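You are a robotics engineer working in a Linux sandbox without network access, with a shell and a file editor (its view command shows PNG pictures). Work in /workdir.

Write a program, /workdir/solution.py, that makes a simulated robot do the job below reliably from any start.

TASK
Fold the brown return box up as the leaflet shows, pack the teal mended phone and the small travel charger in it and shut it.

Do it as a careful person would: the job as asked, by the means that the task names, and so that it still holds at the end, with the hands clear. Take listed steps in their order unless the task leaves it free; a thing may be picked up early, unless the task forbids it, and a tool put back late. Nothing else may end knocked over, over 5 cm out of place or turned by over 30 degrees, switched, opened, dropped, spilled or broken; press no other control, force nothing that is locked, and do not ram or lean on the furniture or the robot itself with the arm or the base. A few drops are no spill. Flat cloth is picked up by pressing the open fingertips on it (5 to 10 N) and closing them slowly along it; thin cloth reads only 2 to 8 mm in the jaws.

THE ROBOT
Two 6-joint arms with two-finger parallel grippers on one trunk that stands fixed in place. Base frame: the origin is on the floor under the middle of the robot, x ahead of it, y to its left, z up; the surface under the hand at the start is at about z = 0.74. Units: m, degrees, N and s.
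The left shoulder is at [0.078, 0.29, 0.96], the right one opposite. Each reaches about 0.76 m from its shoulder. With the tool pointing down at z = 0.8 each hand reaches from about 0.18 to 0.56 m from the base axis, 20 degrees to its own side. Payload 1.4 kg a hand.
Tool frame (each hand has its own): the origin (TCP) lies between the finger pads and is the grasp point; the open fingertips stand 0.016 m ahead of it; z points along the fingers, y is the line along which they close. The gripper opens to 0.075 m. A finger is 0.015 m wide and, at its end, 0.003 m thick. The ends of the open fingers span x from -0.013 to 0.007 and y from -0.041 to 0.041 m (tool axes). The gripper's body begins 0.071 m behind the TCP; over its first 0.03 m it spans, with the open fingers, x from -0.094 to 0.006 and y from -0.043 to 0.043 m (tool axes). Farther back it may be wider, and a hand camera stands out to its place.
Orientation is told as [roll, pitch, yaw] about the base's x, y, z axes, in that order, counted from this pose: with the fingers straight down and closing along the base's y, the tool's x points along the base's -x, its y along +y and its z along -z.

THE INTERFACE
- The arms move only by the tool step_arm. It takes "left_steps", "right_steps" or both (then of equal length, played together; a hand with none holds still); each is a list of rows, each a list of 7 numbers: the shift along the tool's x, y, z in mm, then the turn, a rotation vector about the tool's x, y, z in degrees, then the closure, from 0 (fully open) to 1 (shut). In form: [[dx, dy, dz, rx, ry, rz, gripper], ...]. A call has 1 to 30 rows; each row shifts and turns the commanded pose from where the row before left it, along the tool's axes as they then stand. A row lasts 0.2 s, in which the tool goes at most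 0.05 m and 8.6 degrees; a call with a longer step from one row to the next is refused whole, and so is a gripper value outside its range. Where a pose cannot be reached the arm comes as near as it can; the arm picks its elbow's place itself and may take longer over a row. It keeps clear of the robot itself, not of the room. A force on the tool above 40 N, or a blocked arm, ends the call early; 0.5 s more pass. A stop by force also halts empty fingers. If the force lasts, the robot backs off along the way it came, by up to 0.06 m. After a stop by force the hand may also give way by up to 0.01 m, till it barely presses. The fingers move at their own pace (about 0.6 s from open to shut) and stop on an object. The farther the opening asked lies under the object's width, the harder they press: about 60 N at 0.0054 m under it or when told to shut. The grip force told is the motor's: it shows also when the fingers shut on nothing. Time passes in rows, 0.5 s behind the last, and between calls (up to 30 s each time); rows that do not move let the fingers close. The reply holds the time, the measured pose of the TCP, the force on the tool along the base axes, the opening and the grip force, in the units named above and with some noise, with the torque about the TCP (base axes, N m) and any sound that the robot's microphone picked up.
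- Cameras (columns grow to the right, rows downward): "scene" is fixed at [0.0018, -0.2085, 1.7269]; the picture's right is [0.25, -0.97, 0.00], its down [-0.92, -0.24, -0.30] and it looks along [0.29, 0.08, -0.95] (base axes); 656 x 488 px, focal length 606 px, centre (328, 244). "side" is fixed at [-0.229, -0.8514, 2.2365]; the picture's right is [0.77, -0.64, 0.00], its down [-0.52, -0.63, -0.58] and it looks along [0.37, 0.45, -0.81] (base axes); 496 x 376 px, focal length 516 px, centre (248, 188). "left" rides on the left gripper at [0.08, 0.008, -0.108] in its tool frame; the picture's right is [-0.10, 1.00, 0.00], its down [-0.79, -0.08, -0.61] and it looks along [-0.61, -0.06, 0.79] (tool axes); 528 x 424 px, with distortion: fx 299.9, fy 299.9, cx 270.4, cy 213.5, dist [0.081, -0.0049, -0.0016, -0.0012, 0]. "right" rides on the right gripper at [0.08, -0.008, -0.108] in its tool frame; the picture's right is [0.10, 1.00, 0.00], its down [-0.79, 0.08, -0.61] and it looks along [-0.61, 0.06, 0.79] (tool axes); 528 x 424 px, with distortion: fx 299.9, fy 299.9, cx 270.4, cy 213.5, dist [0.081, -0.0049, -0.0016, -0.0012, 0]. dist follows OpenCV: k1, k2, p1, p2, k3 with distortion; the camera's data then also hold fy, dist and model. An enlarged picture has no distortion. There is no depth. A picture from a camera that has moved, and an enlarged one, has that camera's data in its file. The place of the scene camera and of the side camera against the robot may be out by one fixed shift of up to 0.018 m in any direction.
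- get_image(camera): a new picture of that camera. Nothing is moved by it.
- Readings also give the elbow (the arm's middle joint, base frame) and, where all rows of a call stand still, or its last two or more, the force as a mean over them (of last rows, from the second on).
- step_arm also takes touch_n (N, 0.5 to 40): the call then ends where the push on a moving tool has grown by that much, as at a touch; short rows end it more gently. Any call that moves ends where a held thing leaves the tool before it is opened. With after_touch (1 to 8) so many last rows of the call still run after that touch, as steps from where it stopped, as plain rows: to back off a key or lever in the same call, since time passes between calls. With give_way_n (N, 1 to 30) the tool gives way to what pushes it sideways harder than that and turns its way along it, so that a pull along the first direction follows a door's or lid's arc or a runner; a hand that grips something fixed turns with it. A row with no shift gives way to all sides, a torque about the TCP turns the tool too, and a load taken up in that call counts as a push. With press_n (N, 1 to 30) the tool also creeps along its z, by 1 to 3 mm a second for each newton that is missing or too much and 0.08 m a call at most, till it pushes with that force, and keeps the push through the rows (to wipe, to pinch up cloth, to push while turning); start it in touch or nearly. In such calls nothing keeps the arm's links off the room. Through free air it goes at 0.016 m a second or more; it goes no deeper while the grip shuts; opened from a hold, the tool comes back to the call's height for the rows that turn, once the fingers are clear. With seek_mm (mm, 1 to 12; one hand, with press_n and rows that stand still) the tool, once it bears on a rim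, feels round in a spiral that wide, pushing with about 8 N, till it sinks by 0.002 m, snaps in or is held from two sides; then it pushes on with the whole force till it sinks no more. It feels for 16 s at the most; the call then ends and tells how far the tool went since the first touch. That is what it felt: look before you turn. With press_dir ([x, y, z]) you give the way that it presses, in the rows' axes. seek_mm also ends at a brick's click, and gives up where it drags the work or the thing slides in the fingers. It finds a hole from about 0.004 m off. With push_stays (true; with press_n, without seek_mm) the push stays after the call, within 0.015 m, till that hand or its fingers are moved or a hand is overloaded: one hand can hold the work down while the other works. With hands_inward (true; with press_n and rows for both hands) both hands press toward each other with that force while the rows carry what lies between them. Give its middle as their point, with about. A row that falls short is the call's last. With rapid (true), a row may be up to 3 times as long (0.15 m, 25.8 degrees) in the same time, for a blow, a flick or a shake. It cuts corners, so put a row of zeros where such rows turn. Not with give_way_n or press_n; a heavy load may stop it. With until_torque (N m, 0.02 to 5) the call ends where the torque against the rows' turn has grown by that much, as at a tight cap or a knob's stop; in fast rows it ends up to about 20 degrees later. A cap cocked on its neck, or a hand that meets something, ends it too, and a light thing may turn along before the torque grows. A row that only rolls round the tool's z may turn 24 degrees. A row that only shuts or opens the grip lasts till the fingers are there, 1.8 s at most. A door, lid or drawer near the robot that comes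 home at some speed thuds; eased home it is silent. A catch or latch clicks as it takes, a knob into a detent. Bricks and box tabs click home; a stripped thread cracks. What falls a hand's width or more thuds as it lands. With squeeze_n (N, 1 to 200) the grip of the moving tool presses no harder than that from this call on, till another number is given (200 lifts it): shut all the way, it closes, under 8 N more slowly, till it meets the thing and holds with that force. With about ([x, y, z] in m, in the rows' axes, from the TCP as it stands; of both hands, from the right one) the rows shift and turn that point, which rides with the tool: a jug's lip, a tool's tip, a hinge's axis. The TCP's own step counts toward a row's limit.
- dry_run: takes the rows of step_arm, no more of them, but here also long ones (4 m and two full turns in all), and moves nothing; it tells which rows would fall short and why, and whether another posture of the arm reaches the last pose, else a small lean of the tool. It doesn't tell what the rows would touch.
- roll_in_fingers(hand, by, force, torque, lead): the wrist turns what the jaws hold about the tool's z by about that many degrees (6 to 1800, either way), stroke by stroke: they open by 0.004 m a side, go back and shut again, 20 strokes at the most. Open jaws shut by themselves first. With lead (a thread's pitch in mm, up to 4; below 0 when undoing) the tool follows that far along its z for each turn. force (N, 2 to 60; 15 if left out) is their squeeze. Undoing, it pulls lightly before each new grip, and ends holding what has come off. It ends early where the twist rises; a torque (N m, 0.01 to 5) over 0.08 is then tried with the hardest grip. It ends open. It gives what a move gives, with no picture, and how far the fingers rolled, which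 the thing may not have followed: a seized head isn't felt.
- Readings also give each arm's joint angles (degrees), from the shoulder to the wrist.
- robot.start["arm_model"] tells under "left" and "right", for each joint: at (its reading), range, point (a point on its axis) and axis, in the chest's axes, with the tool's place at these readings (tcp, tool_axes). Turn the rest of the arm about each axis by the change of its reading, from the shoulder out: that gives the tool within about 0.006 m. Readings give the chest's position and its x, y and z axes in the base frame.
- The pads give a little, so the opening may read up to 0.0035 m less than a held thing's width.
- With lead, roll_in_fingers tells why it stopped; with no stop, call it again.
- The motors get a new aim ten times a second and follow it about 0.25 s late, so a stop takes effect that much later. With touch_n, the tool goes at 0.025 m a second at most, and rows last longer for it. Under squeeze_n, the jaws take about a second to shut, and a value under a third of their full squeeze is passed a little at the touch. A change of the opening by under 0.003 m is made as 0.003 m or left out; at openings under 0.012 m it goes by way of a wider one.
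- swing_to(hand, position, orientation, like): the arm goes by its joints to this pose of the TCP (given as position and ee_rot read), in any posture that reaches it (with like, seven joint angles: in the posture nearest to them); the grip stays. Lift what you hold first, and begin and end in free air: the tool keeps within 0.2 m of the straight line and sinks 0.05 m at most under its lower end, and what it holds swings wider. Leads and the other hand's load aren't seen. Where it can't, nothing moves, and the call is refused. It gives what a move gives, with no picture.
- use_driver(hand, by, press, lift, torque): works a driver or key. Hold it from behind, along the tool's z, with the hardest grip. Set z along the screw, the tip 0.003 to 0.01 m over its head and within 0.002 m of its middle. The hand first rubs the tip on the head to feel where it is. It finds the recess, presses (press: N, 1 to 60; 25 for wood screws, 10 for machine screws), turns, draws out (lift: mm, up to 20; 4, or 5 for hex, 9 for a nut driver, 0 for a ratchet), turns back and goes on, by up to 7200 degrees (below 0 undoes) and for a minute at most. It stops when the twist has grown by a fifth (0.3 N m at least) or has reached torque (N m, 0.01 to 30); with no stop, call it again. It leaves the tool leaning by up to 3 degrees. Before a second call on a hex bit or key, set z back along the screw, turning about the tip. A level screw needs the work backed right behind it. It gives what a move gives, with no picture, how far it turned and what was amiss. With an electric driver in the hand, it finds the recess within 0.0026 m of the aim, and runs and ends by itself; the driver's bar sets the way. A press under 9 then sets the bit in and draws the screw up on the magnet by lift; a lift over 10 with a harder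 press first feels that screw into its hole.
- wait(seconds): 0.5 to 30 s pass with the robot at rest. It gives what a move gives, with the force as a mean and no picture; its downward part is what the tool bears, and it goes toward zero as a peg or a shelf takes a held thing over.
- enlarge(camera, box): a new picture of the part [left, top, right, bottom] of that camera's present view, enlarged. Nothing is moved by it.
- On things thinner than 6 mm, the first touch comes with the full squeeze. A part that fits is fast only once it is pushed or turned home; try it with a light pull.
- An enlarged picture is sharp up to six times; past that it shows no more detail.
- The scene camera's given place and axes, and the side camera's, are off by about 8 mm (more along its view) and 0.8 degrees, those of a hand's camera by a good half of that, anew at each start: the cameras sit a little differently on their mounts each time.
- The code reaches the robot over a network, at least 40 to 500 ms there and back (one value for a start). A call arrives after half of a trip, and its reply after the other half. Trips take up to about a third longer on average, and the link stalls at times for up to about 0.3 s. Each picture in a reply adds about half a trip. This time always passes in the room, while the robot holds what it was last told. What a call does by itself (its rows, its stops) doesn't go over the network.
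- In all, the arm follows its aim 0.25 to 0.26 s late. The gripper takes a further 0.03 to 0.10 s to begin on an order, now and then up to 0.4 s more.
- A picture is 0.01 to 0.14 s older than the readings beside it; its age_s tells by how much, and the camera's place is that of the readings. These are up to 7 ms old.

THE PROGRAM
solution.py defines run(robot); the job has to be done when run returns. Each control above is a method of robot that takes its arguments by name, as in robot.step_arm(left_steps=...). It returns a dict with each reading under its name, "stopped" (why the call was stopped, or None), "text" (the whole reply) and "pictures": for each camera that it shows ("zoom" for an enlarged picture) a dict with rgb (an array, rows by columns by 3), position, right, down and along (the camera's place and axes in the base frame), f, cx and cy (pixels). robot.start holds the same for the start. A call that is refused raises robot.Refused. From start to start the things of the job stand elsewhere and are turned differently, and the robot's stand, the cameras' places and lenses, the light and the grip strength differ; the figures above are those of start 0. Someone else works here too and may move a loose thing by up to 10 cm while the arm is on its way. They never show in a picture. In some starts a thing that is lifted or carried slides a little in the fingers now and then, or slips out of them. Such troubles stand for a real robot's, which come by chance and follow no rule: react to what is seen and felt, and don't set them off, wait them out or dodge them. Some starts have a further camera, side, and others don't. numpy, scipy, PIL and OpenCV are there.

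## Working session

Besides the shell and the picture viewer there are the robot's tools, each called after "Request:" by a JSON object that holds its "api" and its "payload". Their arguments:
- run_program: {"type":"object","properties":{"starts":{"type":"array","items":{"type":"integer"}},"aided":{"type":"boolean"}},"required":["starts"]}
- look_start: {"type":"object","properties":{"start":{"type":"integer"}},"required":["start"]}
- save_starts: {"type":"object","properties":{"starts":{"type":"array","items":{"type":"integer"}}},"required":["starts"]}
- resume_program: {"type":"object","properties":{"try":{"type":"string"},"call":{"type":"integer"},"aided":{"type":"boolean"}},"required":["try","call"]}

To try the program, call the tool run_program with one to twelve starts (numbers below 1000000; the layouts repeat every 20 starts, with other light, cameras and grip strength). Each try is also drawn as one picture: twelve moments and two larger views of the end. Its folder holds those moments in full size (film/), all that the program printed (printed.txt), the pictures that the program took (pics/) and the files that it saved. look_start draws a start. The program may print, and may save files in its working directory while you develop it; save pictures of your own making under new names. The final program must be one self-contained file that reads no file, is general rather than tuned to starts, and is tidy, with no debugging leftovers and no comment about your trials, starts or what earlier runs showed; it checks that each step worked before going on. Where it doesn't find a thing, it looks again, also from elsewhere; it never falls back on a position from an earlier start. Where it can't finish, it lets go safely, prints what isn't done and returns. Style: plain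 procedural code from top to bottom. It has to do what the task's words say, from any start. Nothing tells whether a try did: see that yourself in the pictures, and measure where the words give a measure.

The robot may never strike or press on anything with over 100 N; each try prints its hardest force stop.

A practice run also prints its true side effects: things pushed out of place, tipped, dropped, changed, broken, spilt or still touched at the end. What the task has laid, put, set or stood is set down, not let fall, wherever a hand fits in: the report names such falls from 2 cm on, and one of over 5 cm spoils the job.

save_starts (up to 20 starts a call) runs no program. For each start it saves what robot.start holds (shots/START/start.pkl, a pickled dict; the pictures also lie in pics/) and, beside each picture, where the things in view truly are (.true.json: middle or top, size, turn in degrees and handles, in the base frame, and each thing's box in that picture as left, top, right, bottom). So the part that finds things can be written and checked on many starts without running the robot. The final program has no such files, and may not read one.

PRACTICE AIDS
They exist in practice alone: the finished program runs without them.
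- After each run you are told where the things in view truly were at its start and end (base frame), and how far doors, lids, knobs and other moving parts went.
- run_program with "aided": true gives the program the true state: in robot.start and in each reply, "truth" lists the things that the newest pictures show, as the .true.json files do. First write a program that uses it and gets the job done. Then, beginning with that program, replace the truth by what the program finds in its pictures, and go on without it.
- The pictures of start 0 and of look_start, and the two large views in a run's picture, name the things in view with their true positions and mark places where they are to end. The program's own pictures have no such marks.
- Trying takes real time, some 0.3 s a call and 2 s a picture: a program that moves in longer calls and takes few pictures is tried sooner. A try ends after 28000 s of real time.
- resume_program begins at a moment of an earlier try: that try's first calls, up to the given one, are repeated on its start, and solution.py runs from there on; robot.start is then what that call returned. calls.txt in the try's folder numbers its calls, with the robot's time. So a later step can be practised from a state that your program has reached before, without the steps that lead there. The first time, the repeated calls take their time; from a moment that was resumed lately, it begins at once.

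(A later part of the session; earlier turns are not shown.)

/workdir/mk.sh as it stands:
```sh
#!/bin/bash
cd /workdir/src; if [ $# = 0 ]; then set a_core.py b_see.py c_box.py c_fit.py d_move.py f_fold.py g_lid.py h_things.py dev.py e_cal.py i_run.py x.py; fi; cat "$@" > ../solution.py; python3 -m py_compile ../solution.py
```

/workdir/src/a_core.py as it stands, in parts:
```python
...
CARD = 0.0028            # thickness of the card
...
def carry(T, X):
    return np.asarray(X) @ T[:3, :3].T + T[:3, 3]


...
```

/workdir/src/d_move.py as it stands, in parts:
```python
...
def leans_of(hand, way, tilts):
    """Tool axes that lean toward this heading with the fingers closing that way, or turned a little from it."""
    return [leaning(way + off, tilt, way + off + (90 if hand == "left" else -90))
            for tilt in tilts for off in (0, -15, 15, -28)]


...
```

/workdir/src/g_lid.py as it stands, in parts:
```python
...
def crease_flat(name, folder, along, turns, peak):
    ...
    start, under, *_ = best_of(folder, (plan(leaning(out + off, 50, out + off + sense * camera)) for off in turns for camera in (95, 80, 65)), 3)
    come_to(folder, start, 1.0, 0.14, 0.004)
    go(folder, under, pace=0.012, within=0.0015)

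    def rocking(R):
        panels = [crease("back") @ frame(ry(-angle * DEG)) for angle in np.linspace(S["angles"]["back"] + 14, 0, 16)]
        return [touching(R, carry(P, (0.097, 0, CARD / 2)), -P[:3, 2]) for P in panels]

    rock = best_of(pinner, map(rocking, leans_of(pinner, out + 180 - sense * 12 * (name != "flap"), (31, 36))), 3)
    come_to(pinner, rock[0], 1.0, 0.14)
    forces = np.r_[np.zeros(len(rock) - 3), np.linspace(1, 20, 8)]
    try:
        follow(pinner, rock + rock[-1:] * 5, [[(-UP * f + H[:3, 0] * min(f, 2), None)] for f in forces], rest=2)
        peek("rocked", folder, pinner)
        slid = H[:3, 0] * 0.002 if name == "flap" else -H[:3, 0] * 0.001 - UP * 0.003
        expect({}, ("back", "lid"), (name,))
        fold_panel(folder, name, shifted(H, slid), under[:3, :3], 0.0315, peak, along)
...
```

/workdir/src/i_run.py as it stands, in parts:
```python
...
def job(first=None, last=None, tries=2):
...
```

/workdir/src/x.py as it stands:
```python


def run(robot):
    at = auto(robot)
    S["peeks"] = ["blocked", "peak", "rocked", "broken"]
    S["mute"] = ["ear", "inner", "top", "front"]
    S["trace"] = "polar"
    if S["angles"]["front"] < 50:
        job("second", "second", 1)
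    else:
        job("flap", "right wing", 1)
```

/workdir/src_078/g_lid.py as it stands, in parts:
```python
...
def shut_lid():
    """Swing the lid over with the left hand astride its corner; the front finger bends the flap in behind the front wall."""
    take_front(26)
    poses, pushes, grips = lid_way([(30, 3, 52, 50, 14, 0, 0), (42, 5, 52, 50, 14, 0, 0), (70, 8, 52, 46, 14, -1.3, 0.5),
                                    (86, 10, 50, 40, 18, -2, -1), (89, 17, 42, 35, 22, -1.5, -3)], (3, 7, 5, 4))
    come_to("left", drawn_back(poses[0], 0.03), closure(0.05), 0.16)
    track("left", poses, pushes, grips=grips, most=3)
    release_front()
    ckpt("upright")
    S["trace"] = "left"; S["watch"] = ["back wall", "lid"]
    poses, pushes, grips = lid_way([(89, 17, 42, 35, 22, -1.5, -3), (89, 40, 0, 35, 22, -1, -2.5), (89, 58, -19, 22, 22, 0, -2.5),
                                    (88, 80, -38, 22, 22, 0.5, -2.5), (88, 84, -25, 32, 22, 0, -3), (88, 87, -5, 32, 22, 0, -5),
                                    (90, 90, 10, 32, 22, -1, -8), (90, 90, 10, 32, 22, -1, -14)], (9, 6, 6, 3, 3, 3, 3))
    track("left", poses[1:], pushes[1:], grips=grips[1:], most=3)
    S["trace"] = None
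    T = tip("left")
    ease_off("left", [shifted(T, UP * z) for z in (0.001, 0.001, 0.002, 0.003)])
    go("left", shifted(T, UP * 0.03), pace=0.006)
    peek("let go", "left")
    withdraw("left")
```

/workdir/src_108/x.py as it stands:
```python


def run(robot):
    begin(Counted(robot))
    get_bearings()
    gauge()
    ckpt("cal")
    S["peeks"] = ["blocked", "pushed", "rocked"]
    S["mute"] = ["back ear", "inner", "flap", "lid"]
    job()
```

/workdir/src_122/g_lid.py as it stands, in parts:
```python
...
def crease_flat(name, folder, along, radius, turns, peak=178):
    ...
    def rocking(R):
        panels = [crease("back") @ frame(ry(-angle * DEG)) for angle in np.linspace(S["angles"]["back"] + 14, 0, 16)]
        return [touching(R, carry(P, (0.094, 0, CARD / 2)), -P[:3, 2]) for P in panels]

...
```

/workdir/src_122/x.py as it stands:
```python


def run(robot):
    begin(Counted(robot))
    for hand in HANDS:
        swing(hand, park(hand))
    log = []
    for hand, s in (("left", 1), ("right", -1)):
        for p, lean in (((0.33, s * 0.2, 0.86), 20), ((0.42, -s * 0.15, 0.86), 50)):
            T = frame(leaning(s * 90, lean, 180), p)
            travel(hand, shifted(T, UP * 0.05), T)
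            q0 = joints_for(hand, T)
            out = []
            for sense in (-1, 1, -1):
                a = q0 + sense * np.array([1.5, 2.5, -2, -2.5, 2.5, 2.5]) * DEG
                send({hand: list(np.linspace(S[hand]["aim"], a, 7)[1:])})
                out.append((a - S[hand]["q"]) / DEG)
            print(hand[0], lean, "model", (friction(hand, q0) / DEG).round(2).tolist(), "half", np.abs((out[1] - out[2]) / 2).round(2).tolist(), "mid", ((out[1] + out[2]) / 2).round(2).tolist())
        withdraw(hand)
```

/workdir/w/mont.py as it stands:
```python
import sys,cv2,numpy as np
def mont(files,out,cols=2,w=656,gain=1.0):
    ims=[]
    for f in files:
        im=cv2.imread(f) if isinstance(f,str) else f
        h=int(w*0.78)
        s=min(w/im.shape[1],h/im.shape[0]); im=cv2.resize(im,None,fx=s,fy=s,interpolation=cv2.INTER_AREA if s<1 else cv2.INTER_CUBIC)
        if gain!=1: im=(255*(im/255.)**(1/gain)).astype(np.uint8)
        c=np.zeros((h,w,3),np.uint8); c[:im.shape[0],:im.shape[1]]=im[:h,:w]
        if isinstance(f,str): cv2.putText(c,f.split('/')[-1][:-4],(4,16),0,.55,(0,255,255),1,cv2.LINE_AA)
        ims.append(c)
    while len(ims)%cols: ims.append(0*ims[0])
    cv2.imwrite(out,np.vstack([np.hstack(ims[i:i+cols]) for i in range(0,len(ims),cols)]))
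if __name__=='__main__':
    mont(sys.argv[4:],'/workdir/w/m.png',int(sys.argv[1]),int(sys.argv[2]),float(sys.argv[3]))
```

```bash
cd /workdir && python3 - <<'EOF'
p='src/g_lid.py'; s=open(p).read()
s=s.replace("carry(P, (0.097, 0, CARD / 2))","carry(P, (0.094, 0, CARD / 2))")
s=s.replace("leans_of(pinner, out + 180 - sense * 12 * (name != \"flap\"), (31, 36))), 3)","leans_of(pinner, out + 180, (31, 36))), 3)")
open(p,'w').write(s)
s=open('src/x.py').read().replace('S["trace"] = "polar"','S["trace"] = None').replace('job("flap", "right wing", 1)','job("flap", "lid", 2)')
open('src/x.py','w').write(s)
EOF
./mk.sh
```

```text
(no output)
```

Request:
{"api": "resume_program", "payload": {"try": "133_start8", "call": 562, "aided": true}}

```text
start 8: the program ran to its end; ended at 1214 s after 156 calls; force stops 2, the hardest at 40 N; side effects: none; picture: runs/136_start8/film.png
truly, at the start (base frame, m): brown return box middle [0.536, 0.14, 0.747], turned 144.0 degrees; teal mended phone middle [0.603, -0.223, 0.754], turned 87.0 degrees; brown return box inside top [0.535, 0.139, 0.749], turned 144.0 degrees; small travel charger middle [0.392, -0.221, 0.757], turned -114.0 degrees; brown return box right front ear middle [0.502, 0.266, 0.747], turned to -0.0 degrees (shut 90.0, open 0.0); brown return box right side middle [0.454, 0.2, 0.747], turned to 0.0 degrees (shut 90.0, open 0.0); brown return box right back ear middle [0.407, 0.134, 0.747], turned to 0.0 degrees (shut 90.0, open 0.0); brown return box wall top middle [0.597, 0.224, 0.747], turned to -0.0 degrees (shut 90.0, open 0.0); brown return box front wall middle [0.583, 0.206, 0.747], turned to -0.0 degrees (shut 90.0, open 0.0); brown return box inner wall middle [0.61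, 0.243, 0.747], turned to -0.0 degrees (shut 90.0, open 0.0); brown return box right lid wing middle [0.368, 0.064, 0.747], turned to 0.0 degrees (shut 90.0, open 0.0)
truly, at the end (base frame, m): brown return box middle [0.464, 0.082, 0.747], turned 90.0 degrees; teal mended phone middle [0.603, -0.223, 0.754], turned 87.0 degrees; brown return box inside top [0.462, 0.082, 0.749], turned 90.0 degrees; small travel charger middle [0.392, -0.221, 0.757], turned -114.0 degrees; brown return box right lid wing middle [0.328, 0.172, 0.812], turned to 16.7 degrees (shut 90.0, open 0.0); brown return box lid flap middle [0.291, 0.081, 0.858], turned to 71.1 degrees (shut 90.0, open 0.0); brown return box right back ear middle [0.405, 0.142, 0.767], turned to 90.1 degrees (shut 90.0, open 0.0); brown return box lid middle [0.327, 0.081, 0.807], turned to 6.2 degrees (shut 90.0, open 0.0); brown return box right side middle [0.463, 0.164, 0.767], turned to 88.6 degrees (shut 90.0, open 0.0)
truly, parts that move: brown return box right front ear turns from 90 (shut) to 0 (open) degrees: -0 at the start, -0 to -0 on the way, -0 at the end; brown return box right side turns from 90 (shut) to 0 (open) degrees: 0 at the start, 0 to 88.7 on the way, 88.6 at the end; brown return box right back ear turns from 90 (shut) to 0 (open) degrees: 0 at the start, 0 to 91.9 on the way, 90.1 at the end; brown return box wall top turns from 90 (shut) to 0 (open) degrees: -0 at the start, -0 to 79.5 on the way, 79.5 at the end; brown return box front wall turns from 90 (shut) to 0 (open) degrees: -0 at the start, -0 to 89.3 on the way, 89.3 at the end; brown return box inner wall turns from 90 (shut) to 0 (open) degrees: -0 at the start, -0 to 99.3 on the way, 99.3 at the end; brown return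 box right lid wing turns from 90 (shut) to 0 (open) degrees: 0 at the start, 0 to 32.7 on the way, 16.7 at the end; brown return box lid flap turns from 90 (shut) to 0 (open) degrees: 77.9 at the start, 71.1 to 77.9 on the way, 71.1 at the end
rocked r[-95 171  -7] w0 Fz-2 l[  4 158  -6] w0 Fz22 box+2+22+1t51 | bk 37, Lwing 35, Lside 88, lid 6, flap 78, Rside 89 
force 7.0
broken r[-86 167  15] w0 Fz-5 box+2+23+1t50 | bk 37, Lwing 77, Lside 88, lid 6, flap 78, Rside 89 
    fall short: row 15, 16, 17, 18, 19, 20 (row 15: the arm would meet the other arm; short by 0.005 m and 0.0 degrees; no clear posture reaches the last pose from here; it does with the tool turned by [11.0, 10.0, -1.0] degrees about
righting 50
peak r[-62 167   2] w0 Fz4 box+4+27+2t53 | bk 38, Lwing 155, Lside 88, lid 8, flap 78, Rside 89 
631 left w 456,90,92 flap 64(78!) Lwing 85
rocked l[ 97 164  -7] w0 Fz-3 r[ -8 151  -7] w0 Fz24 box-7+8-3t48 | bk 36, Lwing 86, Lside 88, lid 6, flap 78, Rwing 31, Rside 89 
STOP stopped in row 2 (right hand): the force on the tool passed its limit  [-0.6, 1.3, -0.2] [-0.3, -3.2, 5.9]
Could not right wing this time: stopped in row 2 (right hand): the force on the tool passed its limit at 40 N (the readings are from after the stop); the commanded pose is now the measured one
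678 right  464,83,91 flap 64(72!) Rwing 20(16)
STOP stopped in row 23 (right hand): the force on the tool passed its limit [0.8, 2.2, 0.0] [-1.0, -1.1, 3.1]
Could not right wing this time: stopped in row 23 (right hand): the force on the tool passed its limit at 40 N (the readings are from after the stop); the commanded pose is now the measured one
718 right  466,80,90 flap 64(71!) Rwing 8(17!)
NOT DONE: could not right wing
```

```bash
cd /workdir && sed -i "s/ Fz{S\['reply'\]\[h + '_wrist_force'\]\[2\]:.0f}\"/ F{np.int32(np.round(S['reply'][h + '_wrist_force']))}\"/" src/dev.py && grep -n "wrist_force" src/dev.py | head -2 && ./mk.sh && python3 w/mont.py 2 640 0.6 runs/136_start8/p_6[4-9]*_rocked.png runs/136_start8/p_0678*.png; ls runs/136_start8/film | head -20; sed -n 640,665p runs/136_start8/calls.txt | cut -c1-150; grep -n "^6[45][0-9] " runs/136_start8/calls.txt | cut -c1-130 | tail -12
```

```text
56:        s += f" {h[0]}{np.int32(np.round(inbox_(tip(h)[:3, 3])))} w{S[h]['width'] * 1000:.0f} F{np.int32(np.round(S['reply'][h + '_wrist_force']))}"
109:    print(f"w{S[hand]['width'] * 1000:.0f}", inbox_(tip(hand)[:3, 3]), inbox_(tip(hand)[:3, 3]) - inbox_(T[:3, 3]), "F", inbox_(np.array(S["reply"][hand + "_wrist_force"]) / 1000 + S["box"][:3, 3]),
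00_952s.png
01_952s.png
02_1003s.png
03_1003s.png
04_1058s.png
05_1058s.png
06_1114s.png
07_1114s.png
08_1173s.png
09_1173s.png
10_1214s.png
11_1214s.png
640 1076.0 s step_arm
641 1077.0 s step_arm
642 1077.3 s dry_run
643 1078.3 s step_arm
644 1082.8 s step_arm
645 1084.8 s step_arm
646 1085.8 s step_arm
647 1087.0 s step_arm
648 1088.0 s step_arm
649 1093.5 s step_arm
650 1093.8 s get_image
651 1095.7 s step_arm
652 1096.9 s step_arm
653 1098.3 s step_arm
654 1099.9 s step_arm
655 1102.2 s step_arm
656 1103.4 s step_arm
657 1104.8 s step_arm
658 1106.6 s step_arm
659 1108.8 s step_arm
660 1110.0 s step_arm
661 1112.7 s step_arm
662 1113.7 s swing_to
663 1114.7 s swing_to
664 1115.9 s step_arm
665 1120.1 s step_arm
648:648 1088.0 s step_arm
649:649 1093.5 s step_arm
650:650 1093.8 s get_image
651:651 1095.7 s step_arm
652:652 1096.9 s step_arm
653:653 1098.3 s step_arm
654:654 1099.9 s step_arm
655:655 1102.2 s step_arm
656:656 1103.4 s step_arm
657:657 1104.8 s step_arm
658:658 1106.6 s step_arm
659:659 1108.8 s step_arm
```

View /workdir/runs/136_start8/film.png

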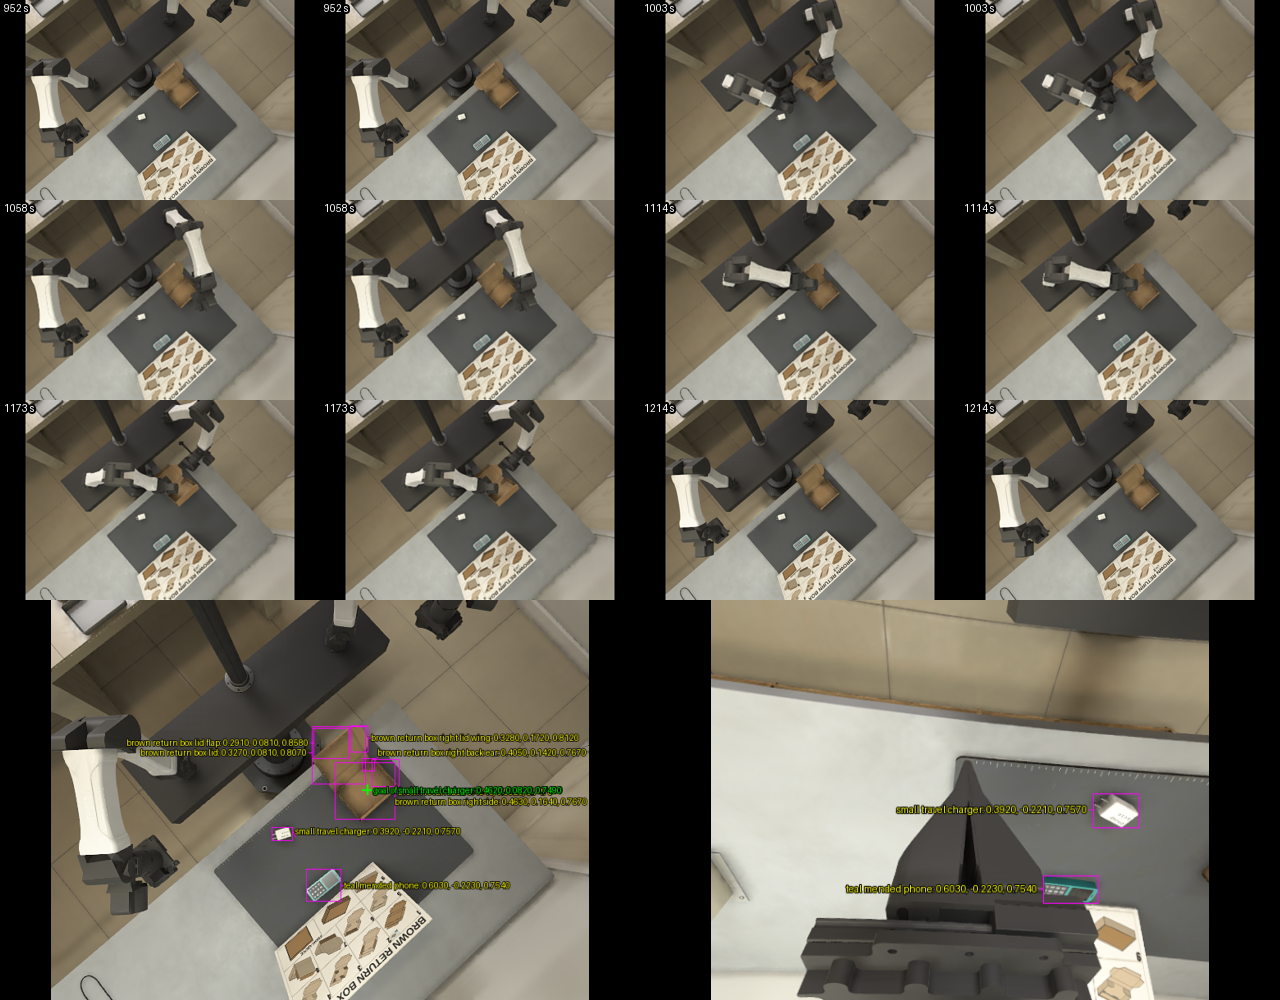

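```bash
cd /workdir && cat mk.sh && wc -l src/*.py && ls runs | tail -5 && cat src/a_core.py
```

```text
#!/bin/bash
cd /workdir/src; if [ $# = 0 ]; then set a_core.py b_see.py c_box.py c_fit.py d_move.py f_fold.py g_lid.py h_things.py dev.py e_cal.py i_run.py x.py; fi; cat "$@" > ../solution.py; python3 -m py_compile ../solution.py
   406 src/a_core.py
   366 src/b_see.py
    43 src/c_box.py
   156 src/c_fit.py
   243 src/d_move.py
   178 src/dev.py
    68 src/e_cal.py
   373 src/f_fold.py
    10 src/full.py
   139 src/g_lid.py
   144 src/h_things.py
    88 src/i_run.py
    11 src/x.py
  2225 total
132_start8
133_start8
134_start8
135_start8
136_start8
import itertools
import re

import cv2
import numpy as np
from scipy.optimize import least_squares
from scipy.spatial.transform import Rotation

HANDS = ("left", "right")
DEG = np.pi / 180
UP = np.array([0.0, 0.0, 1.0])
BOARD_Z = 0.746          # the top of the work board; the calibration ties both arms to this plane
CARD = 0.0028            # thickness of the card

S = {}                   # all that the program has learnt so far


class GiveUp(Exception):
    """One try at a step has failed."""


class Unfinished(Exception):
    """The job cannot be finished."""


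# ---------------------------------------------------------------- poses

def rx(a):
    c, s = np.cos(a), np.sin(a)
    return np.array([[1, 0, 0], [0, c, -s], [0, s, c]])


def ry(a):
    c, s = np.cos(a), np.sin(a)
    return np.array([[c, 0, s], [0, 1, 0], [-s, 0, c]])


def rz(a):
    c, s = np.cos(a), np.sin(a)
    return np.array([[c, -s, 0], [s, c, 0], [0, 0, 1]])


def rot(v):
    return cv2.Rodrigues(np.asarray(v, float))[0]


def rotvec(R):
    return Rotation.from_matrix(R).as_rotvec()


def frame(R=np.eye(3), p=(0, 0, 0)):
    T = np.eye(4)
    T[:3, :3] = R
    T[:3, 3] = p
    return T


def inv(T):
    return frame(T[:3, :3].T, -T[:3, :3].T @ T[:3, 3])


def nudge(x):
    return frame(rot(x[3:]), x[:3])


def carry(T, X):
    return np.asarray(X) @ T[:3, :3].T + T[:3, 3]


def shifted(T, d):
    return frame(T[:3, :3], T[:3, 3] + d)


def unit(v):
    return np.asarray(v, float) / np.linalg.norm(v)


def norm(v):
    return float(np.linalg.norm(v))


def wrap(a):
    return (a + np.pi) % (2 * np.pi) - np.pi


def yaw_of(T):
    return np.arctan2(T[1, 0], T[0, 0])


def between(A, B, t):
    return frame(A[:3, :3] @ rot(t * rotvec(A[:3, :3].T @ B[:3, :3])), A[:3, 3] + t * (B[:3, 3] - A[:3, 3]))


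def tool(fingers, camera_side):
    """Tool axes with the fingers along one direction and the hand camera toward another."""
    z = unit(fingers)
    x = unit(np.asarray(camera_side, float) - z * (z @ camera_side))
    return np.stack([x, np.cross(z, x), z], 1)


def toward(heading):
    return np.array([np.cos(heading * DEG), np.sin(heading * DEG), 0.0])


def leaning(heading, tilt, camera_heading):
    """Tool axes of a hand whose top leans toward one heading and whose camera stands toward another (degrees)."""
    return rot(np.cross(UP, toward(heading)) * tilt * DEG) @ tool(-UP, toward(camera_heading))


# ---------------------------------------------------------------- the arms

ARM_FOOT = {"left": np.array([0.06, 0.3, 0.96]), "right": np.array([0.06, -0.3, 0.96])}
SHOULDER, UPPER_ARM, FOREARM, FOREARM_BEND, WRIST = 0.02, 0.264, 0.2522, 13.76 * DEG, 0.074
TCP = np.array([0.044, 0, 0.1663])                       # from the wrist's middle, tool axes
TIP = frame(p=(0, 0, 0.016))                             # the fingertips, from the TCP
POINT_DOWN = np.diag([-1.0, 1.0, -1.0])
LOWEST = np.array([-120, -30, 22, -86, -84, -115]) * DEG
HIGHEST = np.array([120, 110, 165, 86, 84, 115]) * DEG
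STIFFNESS = np.array([80, 80, 80, 10, 10, 10.0])         # N m / rad
FRICTION = np.array([0.31, 0.3, 0.5, 0.51, 0.58, 0.6]) * DEG             # how far a joint trails its aim,
FRICTION_BY_LOAD = np.array([0, 0.083, 0.043, 0.32, 0.75, 0]) * DEG      # and how much farther for each N m of weight
WEIGHTS = np.array([14.7, 9.8, 4.9, 8.8])                # N, at the elbow, the wrist's two joints and the hand
FARTHEST_AIM = 0.135                                     # an arm that stays farther from its aim counts as blocked
BACKLASH = np.array([0.18, 0.07, 0.05, 0.0, 0.07, 0.1]) * DEG


def links(hand, q):
    """Shoulder, elbow, the wrist's two joints and the TCP's pose at the joint angles q."""
    A = rz(q[0])
    shoulder = ARM_FOOT[hand] + A[:, 0] * SHOULDER
    elbow = shoulder + A @ ry(q[1])[:, 2] * UPPER_ARM
    pitch = elbow + A @ ry(q[1] + q[2] - FOREARM_BEND)[:, 2] * FOREARM
    B = A @ ry(q[1] + q[2] + q[3])
    wrist = pitch + B[:, 2] * WRIST
    R = B @ rx(q[4]) @ rz(q[5])
    return shoulder, elbow, pitch, wrist, frame(R, wrist + R @ TCP)


def forward(hand, q):
    return links(hand, q)[4]


def inverse(hand, T):
    W = T[:3, 3] - T[:3, :3] @ TCP - ARM_FOOT[hand]
    turn = np.arctan2(W[1], W[0])
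    W, R = rz(-turn) @ W, rz(-turn) @ T[:3, :3]
    pitch = np.arctan2(R[0, 2], R[2, 2]) % (2 * np.pi)
    M = ry(-pitch) @ R
    x, z = W[0] - SHOULDER - WRIST * np.sin(pitch), W[2] - WRIST * np.cos(pitch)
    bend = np.arccos(np.clip((x * x + z * z - UPPER_ARM ** 2 - FOREARM ** 2) / (2 * UPPER_ARM * FOREARM), -1, 1))
    lift = np.arctan2(x, z) - np.arctan2(FOREARM * np.sin(bend), UPPER_ARM + FOREARM * np.cos(bend))
    bend += FOREARM_BEND
    return np.array([turn, lift, bend, pitch - lift - bend, np.arctan2(-M[1, 2], M[2, 2]), np.arctan2(-M[0, 1], M[0, 0])])


def foot_error(hand, fix):
    foot = frame(p=ARM_FOOT[hand])
    return foot @ nudge(fix[6:12]) @ inv(foot)


def true_tip(hand, q, side=0.0, fix=None):
    """Where the fingertips truly are at these motor angles; side tells where each joint sits in its play."""
    fix = S[hand]["fix"] if fix is None else fix
    return foot_error(hand, fix) @ forward(hand, q + fix[:6] - BACKLASH * side) @ TIP


def joints_for(hand, T):
    fix = S[hand]["fix"]
    return inverse(hand, inv(foot_error(hand, fix)) @ T @ inv(TIP)) - fix[:6]


def joints_in_range(hand, T):
    """Joint angles for this pose; where the arm is too short or the wrist too bent, the hand tilts about its fingertips."""
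    q = joints_for(hand, T)
    axis = rz(q[0])[:, 1]
    for tilt in np.arange(0.5, 40, 0.5):
        if q[2] > LOWEST[2] - DEG and q[3] < HIGHEST[3] + DEG:
            break
        q = joints_for(hand, frame(rot(-axis * tilt * DEG) @ T[:3, :3], T[:3, 3]))
    return np.clip(q, LOWEST - DEG, HIGHEST + DEG)


def camera_room(T):
    """How far the hand camera stays from the robot's shelf at this pose."""
    x, _, z = carry(T, (0.08, 0, -0.124))
    return max(x - 0.19, z - 0.9)


def slack(hand, T):
    """How far, in degrees, the nearest joint stays from its end at this pose; 2 mm of the camera's room count as a degree."""
    q = joints_for(hand, T)
    return min((q - LOWEST).min() / DEG, (HIGHEST - q).min() / DEG, camera_room(T) / 0.002)


def play_side(hand):
    return np.tanh((S[hand]["aim"] - S[hand]["q"]) / (0.2 * DEG))


def tip(hand):
    return true_tip(hand, S[hand]["q"], play_side(hand))


def give(hand, q, force, point=None):
    """How far the soft joints give when the hand pushes with this force at this point (the fingertips if None)."""
    T = true_tip(hand, q)
    own = np.zeros(3) if point is None else carry(inv(T), point)
    return np.array([carry(true_tip(hand, q + e * 1e-5), own) - carry(T, own) for e in np.eye(6)]) @ force / 1e-5 / STIFFNESS


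def friction(hand, q):
    def energy(q):
        _, elbow, pitch, wrist, T = links(hand, q)
        return WEIGHTS @ (elbow[2], pitch[2], wrist[2], carry(T, (-0.04, 0, -0.1))[2])

    return FRICTION + FRICTION_BY_LOAD * np.abs(np.array([energy(q + e * 1e-4) for e in np.eye(6)]) - energy(q)) / 1e-4


def read_pose(reply, hand):
    R = Rotation.from_euler("xyz", reply[hand + "_ee_rot"], degrees=True).as_matrix() @ POINT_DOWN
    return frame(R, reply[hand + "_position"])


def note(reply):
    S["reply"] = reply
    S["clicks"] = S.get("clicks", 0) + "".join(re.findall(r"heard:.*", reply["text"])).count("click")
    for hand in HANDS:
        S[hand]["q"] = inverse(hand, read_pose(reply, hand))
        S[hand]["width"] = reply[hand + "_width"]


def swing(hand, T):
    """A free move to an absolute pose, after which the arm's aim is known exactly."""
    q = joints_for(hand, T)
    pose = forward(hand, q)
    angles = Rotation.from_matrix(pose[:3, :3] @ POINT_DOWN).as_euler("xyz", degrees=True)
    note(S["robot"].swing_to(hand=hand, position=pose[:3, 3].tolist(), orientation=angles.tolist()))
    S[hand].update(aim=q, goal=T, astray=False, load=np.zeros(6))


def rows_between(hand, a, b, parts, grip):
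    poses = [forward(hand, q) for q in np.linspace(a, b, parts + 1)]
    steps = [inv(A) @ B for A, B in zip(poses, poses[1:])]
    return [[*(D[:3, 3] * 1000).tolist(), *(rotvec(D[:3, :3]) / DEG).tolist(), float(grip)] for D in steps]


def short_rows(text):
    """The numbers of the rows that a reply names as out of reach."""
    return [int(n) for rows in re.findall(r"(?:fall short|as far as the arm can): row ([\d, ]+)", text) for n in rows.split(",")]


def send(aims, grips=None, **options):
    """Play lists of joint aims, one row each, or more where a row would be too long."""
    count = max(len(a) for a in aims.values())
    done = 0
    while done < count:
        rows, owner = {hand: [] for hand in aims}, []
        for i in range(done, count):
            ends = {hand: np.clip(a[min(i, len(a) - 1)], LOWEST - DEG, HIGHEST + DEG) for hand, a in aims.items()}
            steps = [inv(forward(hand, S[hand]["aim"])) @ forward(hand, q) for hand, q in ends.items()]
            parts = int(max(max(norm(D[:3, 3]) / 0.045, norm(rotvec(D[:3, :3])) / (7.8 * DEG)) for D in steps)) + 1
            if owner and len(owner) + parts > 30:
                break
            for hand, q in ends.items():
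                if grips and hand in grips:
                    S[hand]["grip"] = grips[hand][min(i, len(grips[hand]) - 1)]
                rows[hand] += rows_between(hand, S[hand]["aim"], q, parts, S[hand]["grip"])
                S[hand]["aim"] = q
            owner += [i] * parts
        reply = S["robot"].step_arm(**{hand + "_steps": r for hand, r in rows.items()}, **options)
        note(reply)
        done = owner[-1] + 1
        if reply["stopped"]:
            if not S.get("quiet"): print("STOP", reply["stopped"][:70], reply["left_wrist_force"], reply["right_wrist_force"])
            others = {hand: [S[hand]["aim"]] * 3 for hand in HANDS if hand not in aims and S[hand]["load"].any()}
            for hand in HANDS:
                S[hand].update(aim=S[hand]["q"], astray=True)
            if "left the tool" not in reply["stopped"]:
                for hand in HANDS:
                    S[hand]["load"] = np.zeros(6)
                raise GiveUp(reply["stopped"])
            if others:
                send(others)
            done = owner[min(int(re.search(r"row (\d+)", reply["stopped"])[1]), len(owner)) - 1]
        elif short_rows(reply["text"]):
            print("SHORT", [l[:5] + l[58:] for l in reply["text"].splitlines() if "reach" in l])
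            for hand in aims:
                S[hand].update(aim=S[hand]["q"] + S[hand]["load"], astray=True)
            if max(map(float, re.findall(r"short by ([\d.]+) m", reply["text"])), default=1) > 0.012:
                raise GiveUp("a hand could not get to its place")


def aims_along(hand, poses, pushes=None):
    """Joint aims that lead the soft, rubbing joints through these poses; pushes lists (force, point) pairs for each."""
    arm = S[hand]
    side = np.clip((arm["aim"] - arm["q"] - arm["load"]) / friction(hand, arm["q"]), -1, 1)
    last, aims = arm["q"], []
    for i, T in enumerate(poses):
        q = joints_in_range(hand, T)
        arm["load"] = sum((give(hand, q, *p) for p in (pushes[i] if pushes else ())), np.zeros(6))
        side = np.clip(side + (q - last) / (0.12 * DEG), -1, 1)
        lead = (friction(hand, q) + BACKLASH) * side
        while norm((forward(hand, q + lead + arm["load"]) - forward(hand, q))[:3, 3]) > FARTHEST_AIM:
            arm["load"] = 0.97 * arm["load"]
        aims.append(q + lead + arm["load"])
        last = q
    arm["goal"] = poses[-1]
    return aims


def line(A, B, pace=0.02):
    turn = norm(rotvec(A[:3, :3].T @ B[:3, :3]))
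    n = int(max(norm(B[:3, 3] - A[:3, 3]) / pace, turn / (7 * DEG))) + 1
    return [between(A, B, (i + 1) / n) for i in range(n)]


def route(hand, stations, pace=0.02):
    poses, last = [], tip(hand)
    for T in stations:
        poses += line(last, T, pace)
        last = T
    return poses


def follow(hand, poses, pushes=None, grip=None, rest=0, **options):
    aims = aims_along(hand, poses, pushes)
    send({hand: aims + aims[-1:] * rest}, None if grip is None else {hand: np.atleast_1d(grip)}, **options)


def track(hand, poses, pushes, piece=3, most=7.0, grips=None, behind=1.0):
    """Follow a path against a load: after every few rows, what the joints lag behind is added to their aims.
    Where the fingertips are farther behind than is allowed, the path waits for them."""
    arm = S[hand]
    aims, extra = aims_along(hand, poses, pushes), np.zeros(6)
    limit = np.abs([give(hand, arm["q"], most * e) for e in np.eye(3)]).max(0) + 0.5 * DEG
    for i in range(0, len(poses), piece):
        part = aims[i:i + piece]
        T = poses[i + len(part) - 1]
        for gain in (0.7, 1, 1, 1, 1):
            send({hand: [a + extra for a in part]}, None if grips is None else {hand: grips[i:i + piece][-len(part):]})
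            extra = np.clip(extra + gain * (joints_in_range(hand, T) + BACKLASH * play_side(hand) - arm["q"]), -limit, limit)
            if S.get("trace") == "polar" and "H" in S: polar(hand, S["H"], str(np.int32(np.round((tip(hand) - T)[:3, 3] @ S["H"][:3, :3] * 1000))))
            elif S.get("trace") in HANDS: trace(hand, T)
            if norm((T - tip(hand))[:3, 3]) < behind:
                break
            part = part[-1:]
    arm["load"] = arm["load"] + extra


def ease_off(hand, poses):
    """Follow these poses while the push that the hand has built up fades away."""
    load = S[hand]["load"]
    aims = aims_along(hand, poses)
    send({hand: [a + load * share for a, share in zip(aims, np.linspace(1, 0, len(aims) + 1)[1:])]})


def settle(hand, T=None, within=0.0012, tries=3):
    """Correct the aim until the fingertips rest at T."""
    arm = S[hand]
    T = arm["goal"] = arm["goal"] if T is None else T
    for _ in range(tries):
        if norm(tip(hand)[:3, 3] - T[:3, 3]) < within:
            return True
        if norm(tip(hand)[:3, 3] - T[:3, 3]) > 0.014:
            peek("blocked", hand)
            raise GiveUp(f"something is in the way of the {hand} hand")
        error = joints_in_range(hand, T) + BACKLASH * play_side(hand) - arm["q"]
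        lead = (arm["aim"] - arm["q"] - arm["load"]) * np.sign(error)
        lead = np.sign(error) * np.maximum(lead, 0.75 * friction(hand, arm["q"]))
        off = np.abs(error) > np.array([0.06, 0.07, 0.08, 0.15, 0.15, 0.5]) * DEG
        rest = 0.5 * (arm["aim"] - arm["q"] - arm["load"])
        send({hand: [arm["q"] + arm["load"] + np.where(off, lead + error, rest)]})
    return norm(tip(hand)[:3, 3] - T[:3, 3]) < within


def go(hand, *stations, pace=0.03, grip=None, within=None):
    follow(hand, route(hand, stations, pace), grip=grip, rest=3 if within else 0)
    if within:
        settle(hand, within=within)


def push(hand, force, rows=3):
    """Push with the fingertips from where they are."""
    arm = S[hand]
    load = give(hand, arm["q"], force)
    aim = arm["q"] + load + friction(hand, arm["q"]) * np.clip(load / (0.5 * DEG), -1, 1)
    arm["load"] = load
    send({hand: list(np.linspace(arm["aim"], aim, rows + 1)[1:])})


def closure(width):
    return float(np.clip(1 - width / 0.075, 0, 1))


def set_grip(hand, closure, rows=3, **options):
    send({hand: [S[hand]["aim"]] * rows}, {hand: [closure]}, **options)


def begin(robot):
    S.clear()
    S["robot"] = robot
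    for hand in HANDS:
        S[hand] = dict(fix=FIX_GUESS.copy(), grip=0.0, load=np.zeros(6), astray=True, views=[], apexes=[])
    note(robot.start)
    for hand in HANDS:
        S[hand]["aim"] = S[hand]["q"]
        S[hand]["mount"] = inv(read_pose(robot.start, hand) @ TIP) @ camera_frame(robot.start["pictures"][hand])
```

```bash
cd /workdir && cat src/d_move.py
```

```text
# ---------------------------------------------------------------- ways of touching

def finger_corners(depth):
    """Corners of the shut fingers, from their end back to this depth (m)."""
    return np.vstack([corners((-6 - 0.9 * d, 6), (-2.3 - 0.18 * d, 2.3 + 0.18 * d), (-d,)) for d in (0, depth * 1000)])


def touching(R, point, way, depth=0.0):
    """The pose in which the shut fingers, coming along this way, just reach the plane through the point."""
    return frame(R, point - way * ((finger_corners(depth) @ R.T @ way).max() - 0.0007))


def drawn_back(T, distance):
    return T @ frame(p=(0, 0, -distance))


def least_slack(hand, poses):
    return min(slack(hand, T) for T in poses)


def is_clear(hand, poses):
    """Whether the arm can take these poses without meeting the robot's body or the other arm."""
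    keys = [poses[i] for i in np.unique(np.linspace(0, len(poses) - 1, 14).astype(int))]
    way = list(np.linspace(S[hand]["aim"], joints_in_range(hand, above(keys[0], 0.16)), 7)) + [joints_for(hand, T) for T in keys]
    rows = [rows_between(hand, a, b, 1, S[hand]["grip"])[0] for a, b in zip(way, way[1:])]
    text = S["robot"].dry_run(**{hand + "_steps": rows})["text"]
    if max(short_rows(text), default=0) > 6 and not S.get("quiet"): print("   ", re.findall(r"fall short.*", text)[0][:230])
    return max(short_rows(text), default=0) <= 6


def first_clear(hand, plans, enough, least):
    """The first of these lists of poses that keeps the joints well off their ends, else the one that comes nearest."""
    rated = sorted(((min(least_slack(hand, poses), enough), poses) for poses in plans), key=lambda pair: -pair[0])
    return next((poses for margin, poses in rated if margin > least and is_clear(hand, poses)), None)


def best_of(hand, plans, enough=6):
    poses = first_clear(hand, plans, enough, -1)
    if poses is None:
        raise GiveUp(f"the {hand} hand cannot reach its work")
    return poses


def travel(hand, *stations, grip=None):
    """Go through free air; the wrist turns joint by joint, so that it stays within its range."""
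    poses, last = [], tip(hand)
    for T in stations:
        a, b = joints_in_range(hand, last), joints_in_range(hand, T)
        n = int(max(np.abs(b - a).max() / (7 * DEG), norm(T[:3, 3] - last[:3, 3]) / 0.035)) + 1
        for t in np.arange(1, n + 1) / n:
            P = true_tip(hand, a + t * (b - a))
            poses.append(shifted(P, UP * max(0, last[2, 3] + t * (T[2, 3] - last[2, 3]) - P[2, 3])))
        last = T
    follow(hand, poses, grip=grip)


def above(T, height):
    return shifted(T, UP * max(0, BOARD_Z + height - T[2, 3]))


def come_to(hand, T, grip, height=0.09, within=0.0015):
    """Rise, cross over and come down on T."""
    go(hand, above(tip(hand), height))
    travel(hand, above(T, height), grip=grip)
    go(hand, T, pace=0.02, within=within)


def withdraw(hand, grip=None):
    go(hand, above(tip(hand), 0.16))
    travel(hand, park(hand), grip=grip)
    if S[hand]["astray"]:
        swing(hand, park(hand))


def pin(hand, point, leans, force=18, brace=(0, 0, 0)):
    """Hold the card down at this point with the shut fingers, braced against a sideways push that is to come."""
    poses = best_of(hand, ([shifted(touching(R, point, -UP), UP * z) for z in (0.008, 0, 0.07)] for R in leans))
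    come_to(hand, poses[0], 1.0, 0.07, 0.002)
    forces = np.r_[0, 0, 0, np.linspace(2, force, 6)]
    way = [between(poses[0], poses[1], min(1, (i + 1) / 3)) for i in range(len(forces))]
    follow(hand, way, [[(np.multiply(brace, f / force) - UP * f, None)] for f in forces], rest=2)


def unpin(hand):
    T = tip(hand)
    ease_off(hand, [shifted(T, UP * z) for z in (0.001, 0.001, 0.002, 0.003)])
    go(hand, shifted(T, UP * 0.02), pace=0.01)


def turn_by_force(hand, poses, pushes, force, most):
    """Turn a panel with a push that grows till the crease yields; the path waits for the fingertip. Returns the push needed."""
    points = np.array([point for (_, point), in pushes])
    own, reached = carry(inv(poses[0]), points[0]), -1
    while force <= most:
        i = np.linalg.norm(points - carry(tip(hand), own), axis=1).argmin()
        if S.get("trace") in HANDS: print(i, round(force, 1), end=" "); trace(hand, poses[i])
        if i == len(poses) - 1:
            print("force", round(force, 1))
            return force
        force, reached = force + 0.7 * (i <= reached), max(i, reached)
        ahead = np.minimum([i + 1, i + 2], len(poses) - 1)
        follow(hand, [poses[k] for k in ahead], [[(unit(way) * force, point) for way, point in pushes[k]] for k in ahead])
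    raise GiveUp("a crease does not yield")


def arc(H, R, angles, radii, along=0.0, depth=0.0):
    """Poses of the shut fingers against a panel's outer face as it turns about the crease H, and the face's normals."""
    poses, normals = [], []
    for angle, radius in zip(angles, np.broadcast_to(radii, len(angles))):
        P = H @ frame(ry(-angle * DEG))
        poses.append(touching(R, carry(P, (radius, along, -CARD / 2)), P[:3, 2], depth))
        normals.append(P[:3, 2])
    return poses, normals


def panel_way(H, R, length, peak, righting, along=0.0):
    """Poses and pushes that turn a panel of this length up to the peak. The hand begins with the axes R and rights itself
    as the panel rises, so that the panel's edge rides on the fingers for as long as it can."""
    poses, pushes = [], []
    for angle in np.r_[np.arange(28, peak, 4.5), peak, peak]:
        turn = np.clip(angle - 30, 0, righting)
        radius = length - np.interp(angle - righting, (35, 90), (0.016, 0.012))
        (T,), _ = arc(H, rot(-H[:3, 1] * turn * DEG) @ R, [angle], radius, along, length - radius)
        force = np.interp(angle, (32, 70, 150), (0, 0.085, 0.1)) / np.interp(angle - turn, (45, 75), (length, radius))
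        poses.append(T)
        pushes.append([(H[:3, :3] @ ry(-(angle + 18) * DEG) @ UP * force, None)])
    return poses, pushes


def fold_panel(hand, name, H, R, length, peak, along=0.0):
    """Fold a panel whose edge lies on this hand's shut fingers, while the other hand pins the card beside it.
    A first stroke breaks the crease; the second goes far past the mark, since the card springs back."""
    pinned = tip(other(hand))
    S["H"] = H
    if S["angles"][name] < 33:
        first = carry(inv(H), tip(hand)[:3, 3])[0]
        angles = np.arange(8, 66, 5)
        poses, normals = arc(H, R, angles, np.interp(angles, (8, 50), (first, length - 0.012)), along)
        turn_by_force(hand, poses, [[(n - H[:3, 0] * np.interp(a, (20, 60), (0.3, 0)), T[:3, 3])] for a, n, T in zip(angles, normals, poses)], 3.5, 11.5)
        peek("broken", hand)
        ease_off(hand, line(tip(hand), drawn_back(tip(hand), 0.04), 0.006))
        H = shifted(H, H[:3, 0] * ((tip(other(hand)) - pinned)[:3, 3] @ H[:3, 0]))
        go(hand, shifted(tip(hand), H[:3, 0] * 0.025), drawn_back(panel_way(H, R, length, peak, 0, along)[0][0], 0.03), pace=0.012)
    for righting in (58, 50, 42, 28, 14, 0):
        poses, pushes = panel_way(H, R, length, peak, righting, along)
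        if least_slack(hand, poses) > 3 and is_clear(hand, [shifted(T, -H[:3, 0] * 0.02) for T in poses]):
            break
    go(hand, poses[0], pace=0.01, within=0.003)
    print("righting", round(norm(rotvec(R.T @ poses[-1][:3, :3])) / DEG))
    expect({name: 0.53 * peak}, (name,))
    track(hand, poses, pushes, most=6)
    peek("peak", hand)
    T = frame(poses[-1][:3, :3], carry(H, (0, along, length + 0.008)))
    ease_off(hand, line(poses[-1], T, 0.004))
    go(hand, shifted(T, UP * 0.02 + H[:3, 0] * 0.03), pace=0.01)


def leans_of(hand, way, tilts):
    """Tool axes that lean toward this heading with the fingers closing that way, or turned a little from it."""
    return [leaning(way + off, tilt, way + off + (90 if hand == "left" else -90))
            for tilt in tilts for off in (0, -15, 15, -28)]


def clear_hands():
    """Take the load off both hands, let go of the box and park them; the hand that pins it goes last."""
    busy = [hand for hand in HANDS if S[hand]["astray"] or norm((tip(hand) - park(hand))[:3, 3]) > 0.03]
    busy.sort(key=lambda hand: norm(S[hand]["load"]))
    letting_go = (lambda hand: ease_off(hand, [tip(hand)] * 2),
                  lambda hand: set_grip(hand, closure(S[hand]["width"] + 0.014 * (S[hand]["width"] > 0.001)), squeeze_n=200),
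                  lambda hand: go(hand, drawn_back(tip(hand), 0.04), pace=0.01),
                  lambda hand: go(hand, shifted(above(tip(hand), 0.12), (max(0, 0.03 - camera_room(tip(hand))), 0, 0)), pace=0.015))
    parking = (withdraw, lambda hand: swing(hand, park(hand)))
    for hand, step in [*itertools.product(busy, letting_go), *itertools.product(busy, parking)]:
        try:
            step(hand)
        except (GiveUp, S["robot"].Refused):
            continue


def expect(angles, *groups):
    """Note the angles that a step should leave behind, and which creases have to be searched for afterwards."""
    S["angles"].update(angles)
    S["touched"] += groups or [(name,) for name in angles]


def look_at_box(states, margin):
    X = np.vstack([slab_corners(panel_moves(state)).reshape(-1, 3) for state in states])
    return read_card(look_closely(np.vstack([X + d for d in corners((-margin, margin), (-margin, margin), (0,))])))


def look_from_above(state, hand):
    middle = slab_corners(panel_moves(state)).mean((0, 1))
    way = heading(middle - ARM_FOOT[hand])
    views = [viewpoint(hand, middle, leaning(way + 180, tilt, way + 180), 0.34) for tilt in (0, 10, 20, 30, 40)]
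    T = max(views, key=lambda T: min(slack(hand, T), 8))
    travel(hand, T, grip=0.0)
    follow(hand, [T] * 2)
    picture = read_card(look(hand))
    withdraw(hand)
    return picture


def observe(before):
    """Find the box as the last step should have left it, or as it was before; look farther and from elsewhere if need be."""
    guesses, helpers = [box_state(), before], []
    for margin, hand in ((25, None), (150, None), (25, "left"), (150, None), (25, "right")):
        picture = look_at_box(guesses, margin)
        if hand and (helpers or outline_match(picture, guesses[0])[0] < 0.9 or outline_match(picture, guesses[0])[1] < 0.7):
            helpers = [look_from_above(guesses[0], hand)]
        turns = range(-24, 25, 3) if margin < 100 else range(-180, 180, 5)
        pictures = [picture] + helpers * (margin < 100)
        states = [fit_state(pictures, shift_roughly(picture, guess, turns), S["touched"]) for guess in guesses]
        state = max(states, key=lambda state: agreement(pictures, state) + 40 * (state is states[0]))
        match, seen = outline_match(picture, state)
        report(pictures, state, match, seen)
        if margin < 100 and match > 0.9 and (seen > 0.7 or helpers):
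            S["box"] = lying(state["x"] / 1000, state["y"] / 1000, state["yaw"] * DEG)
            S["angles"], S["touched"] = {name: state[name] for name in CREASES}, []
            return
        guesses = [{**guess, "x": state["x"], "y": state["y"], "yaw": state["yaw"]} for guess in [state] + guesses[:1]]
        if margin > 100:
            S["touched"] += [(name,) for name in CREASES if name not in S["caught"] and (name,) not in S["touched"]]
    raise Unfinished("the box is not to be made out")


def until(what, done, step, tries=3):
    """Do a step and look at the outcome, again where it has not worked."""
    for _ in range(tries):
        if done():
            return
        S["before"] = box_state()
        try:
            step()
        except GiveUp as trouble:
            print(f"Could not {what} this time: {trouble}")
            clear_hands()
        S["what"] = what
        observe(S["before"])
        ckpt(str(S["robot"].n))
    if not done():
        raise Unfinished(f"could not {what}")
```

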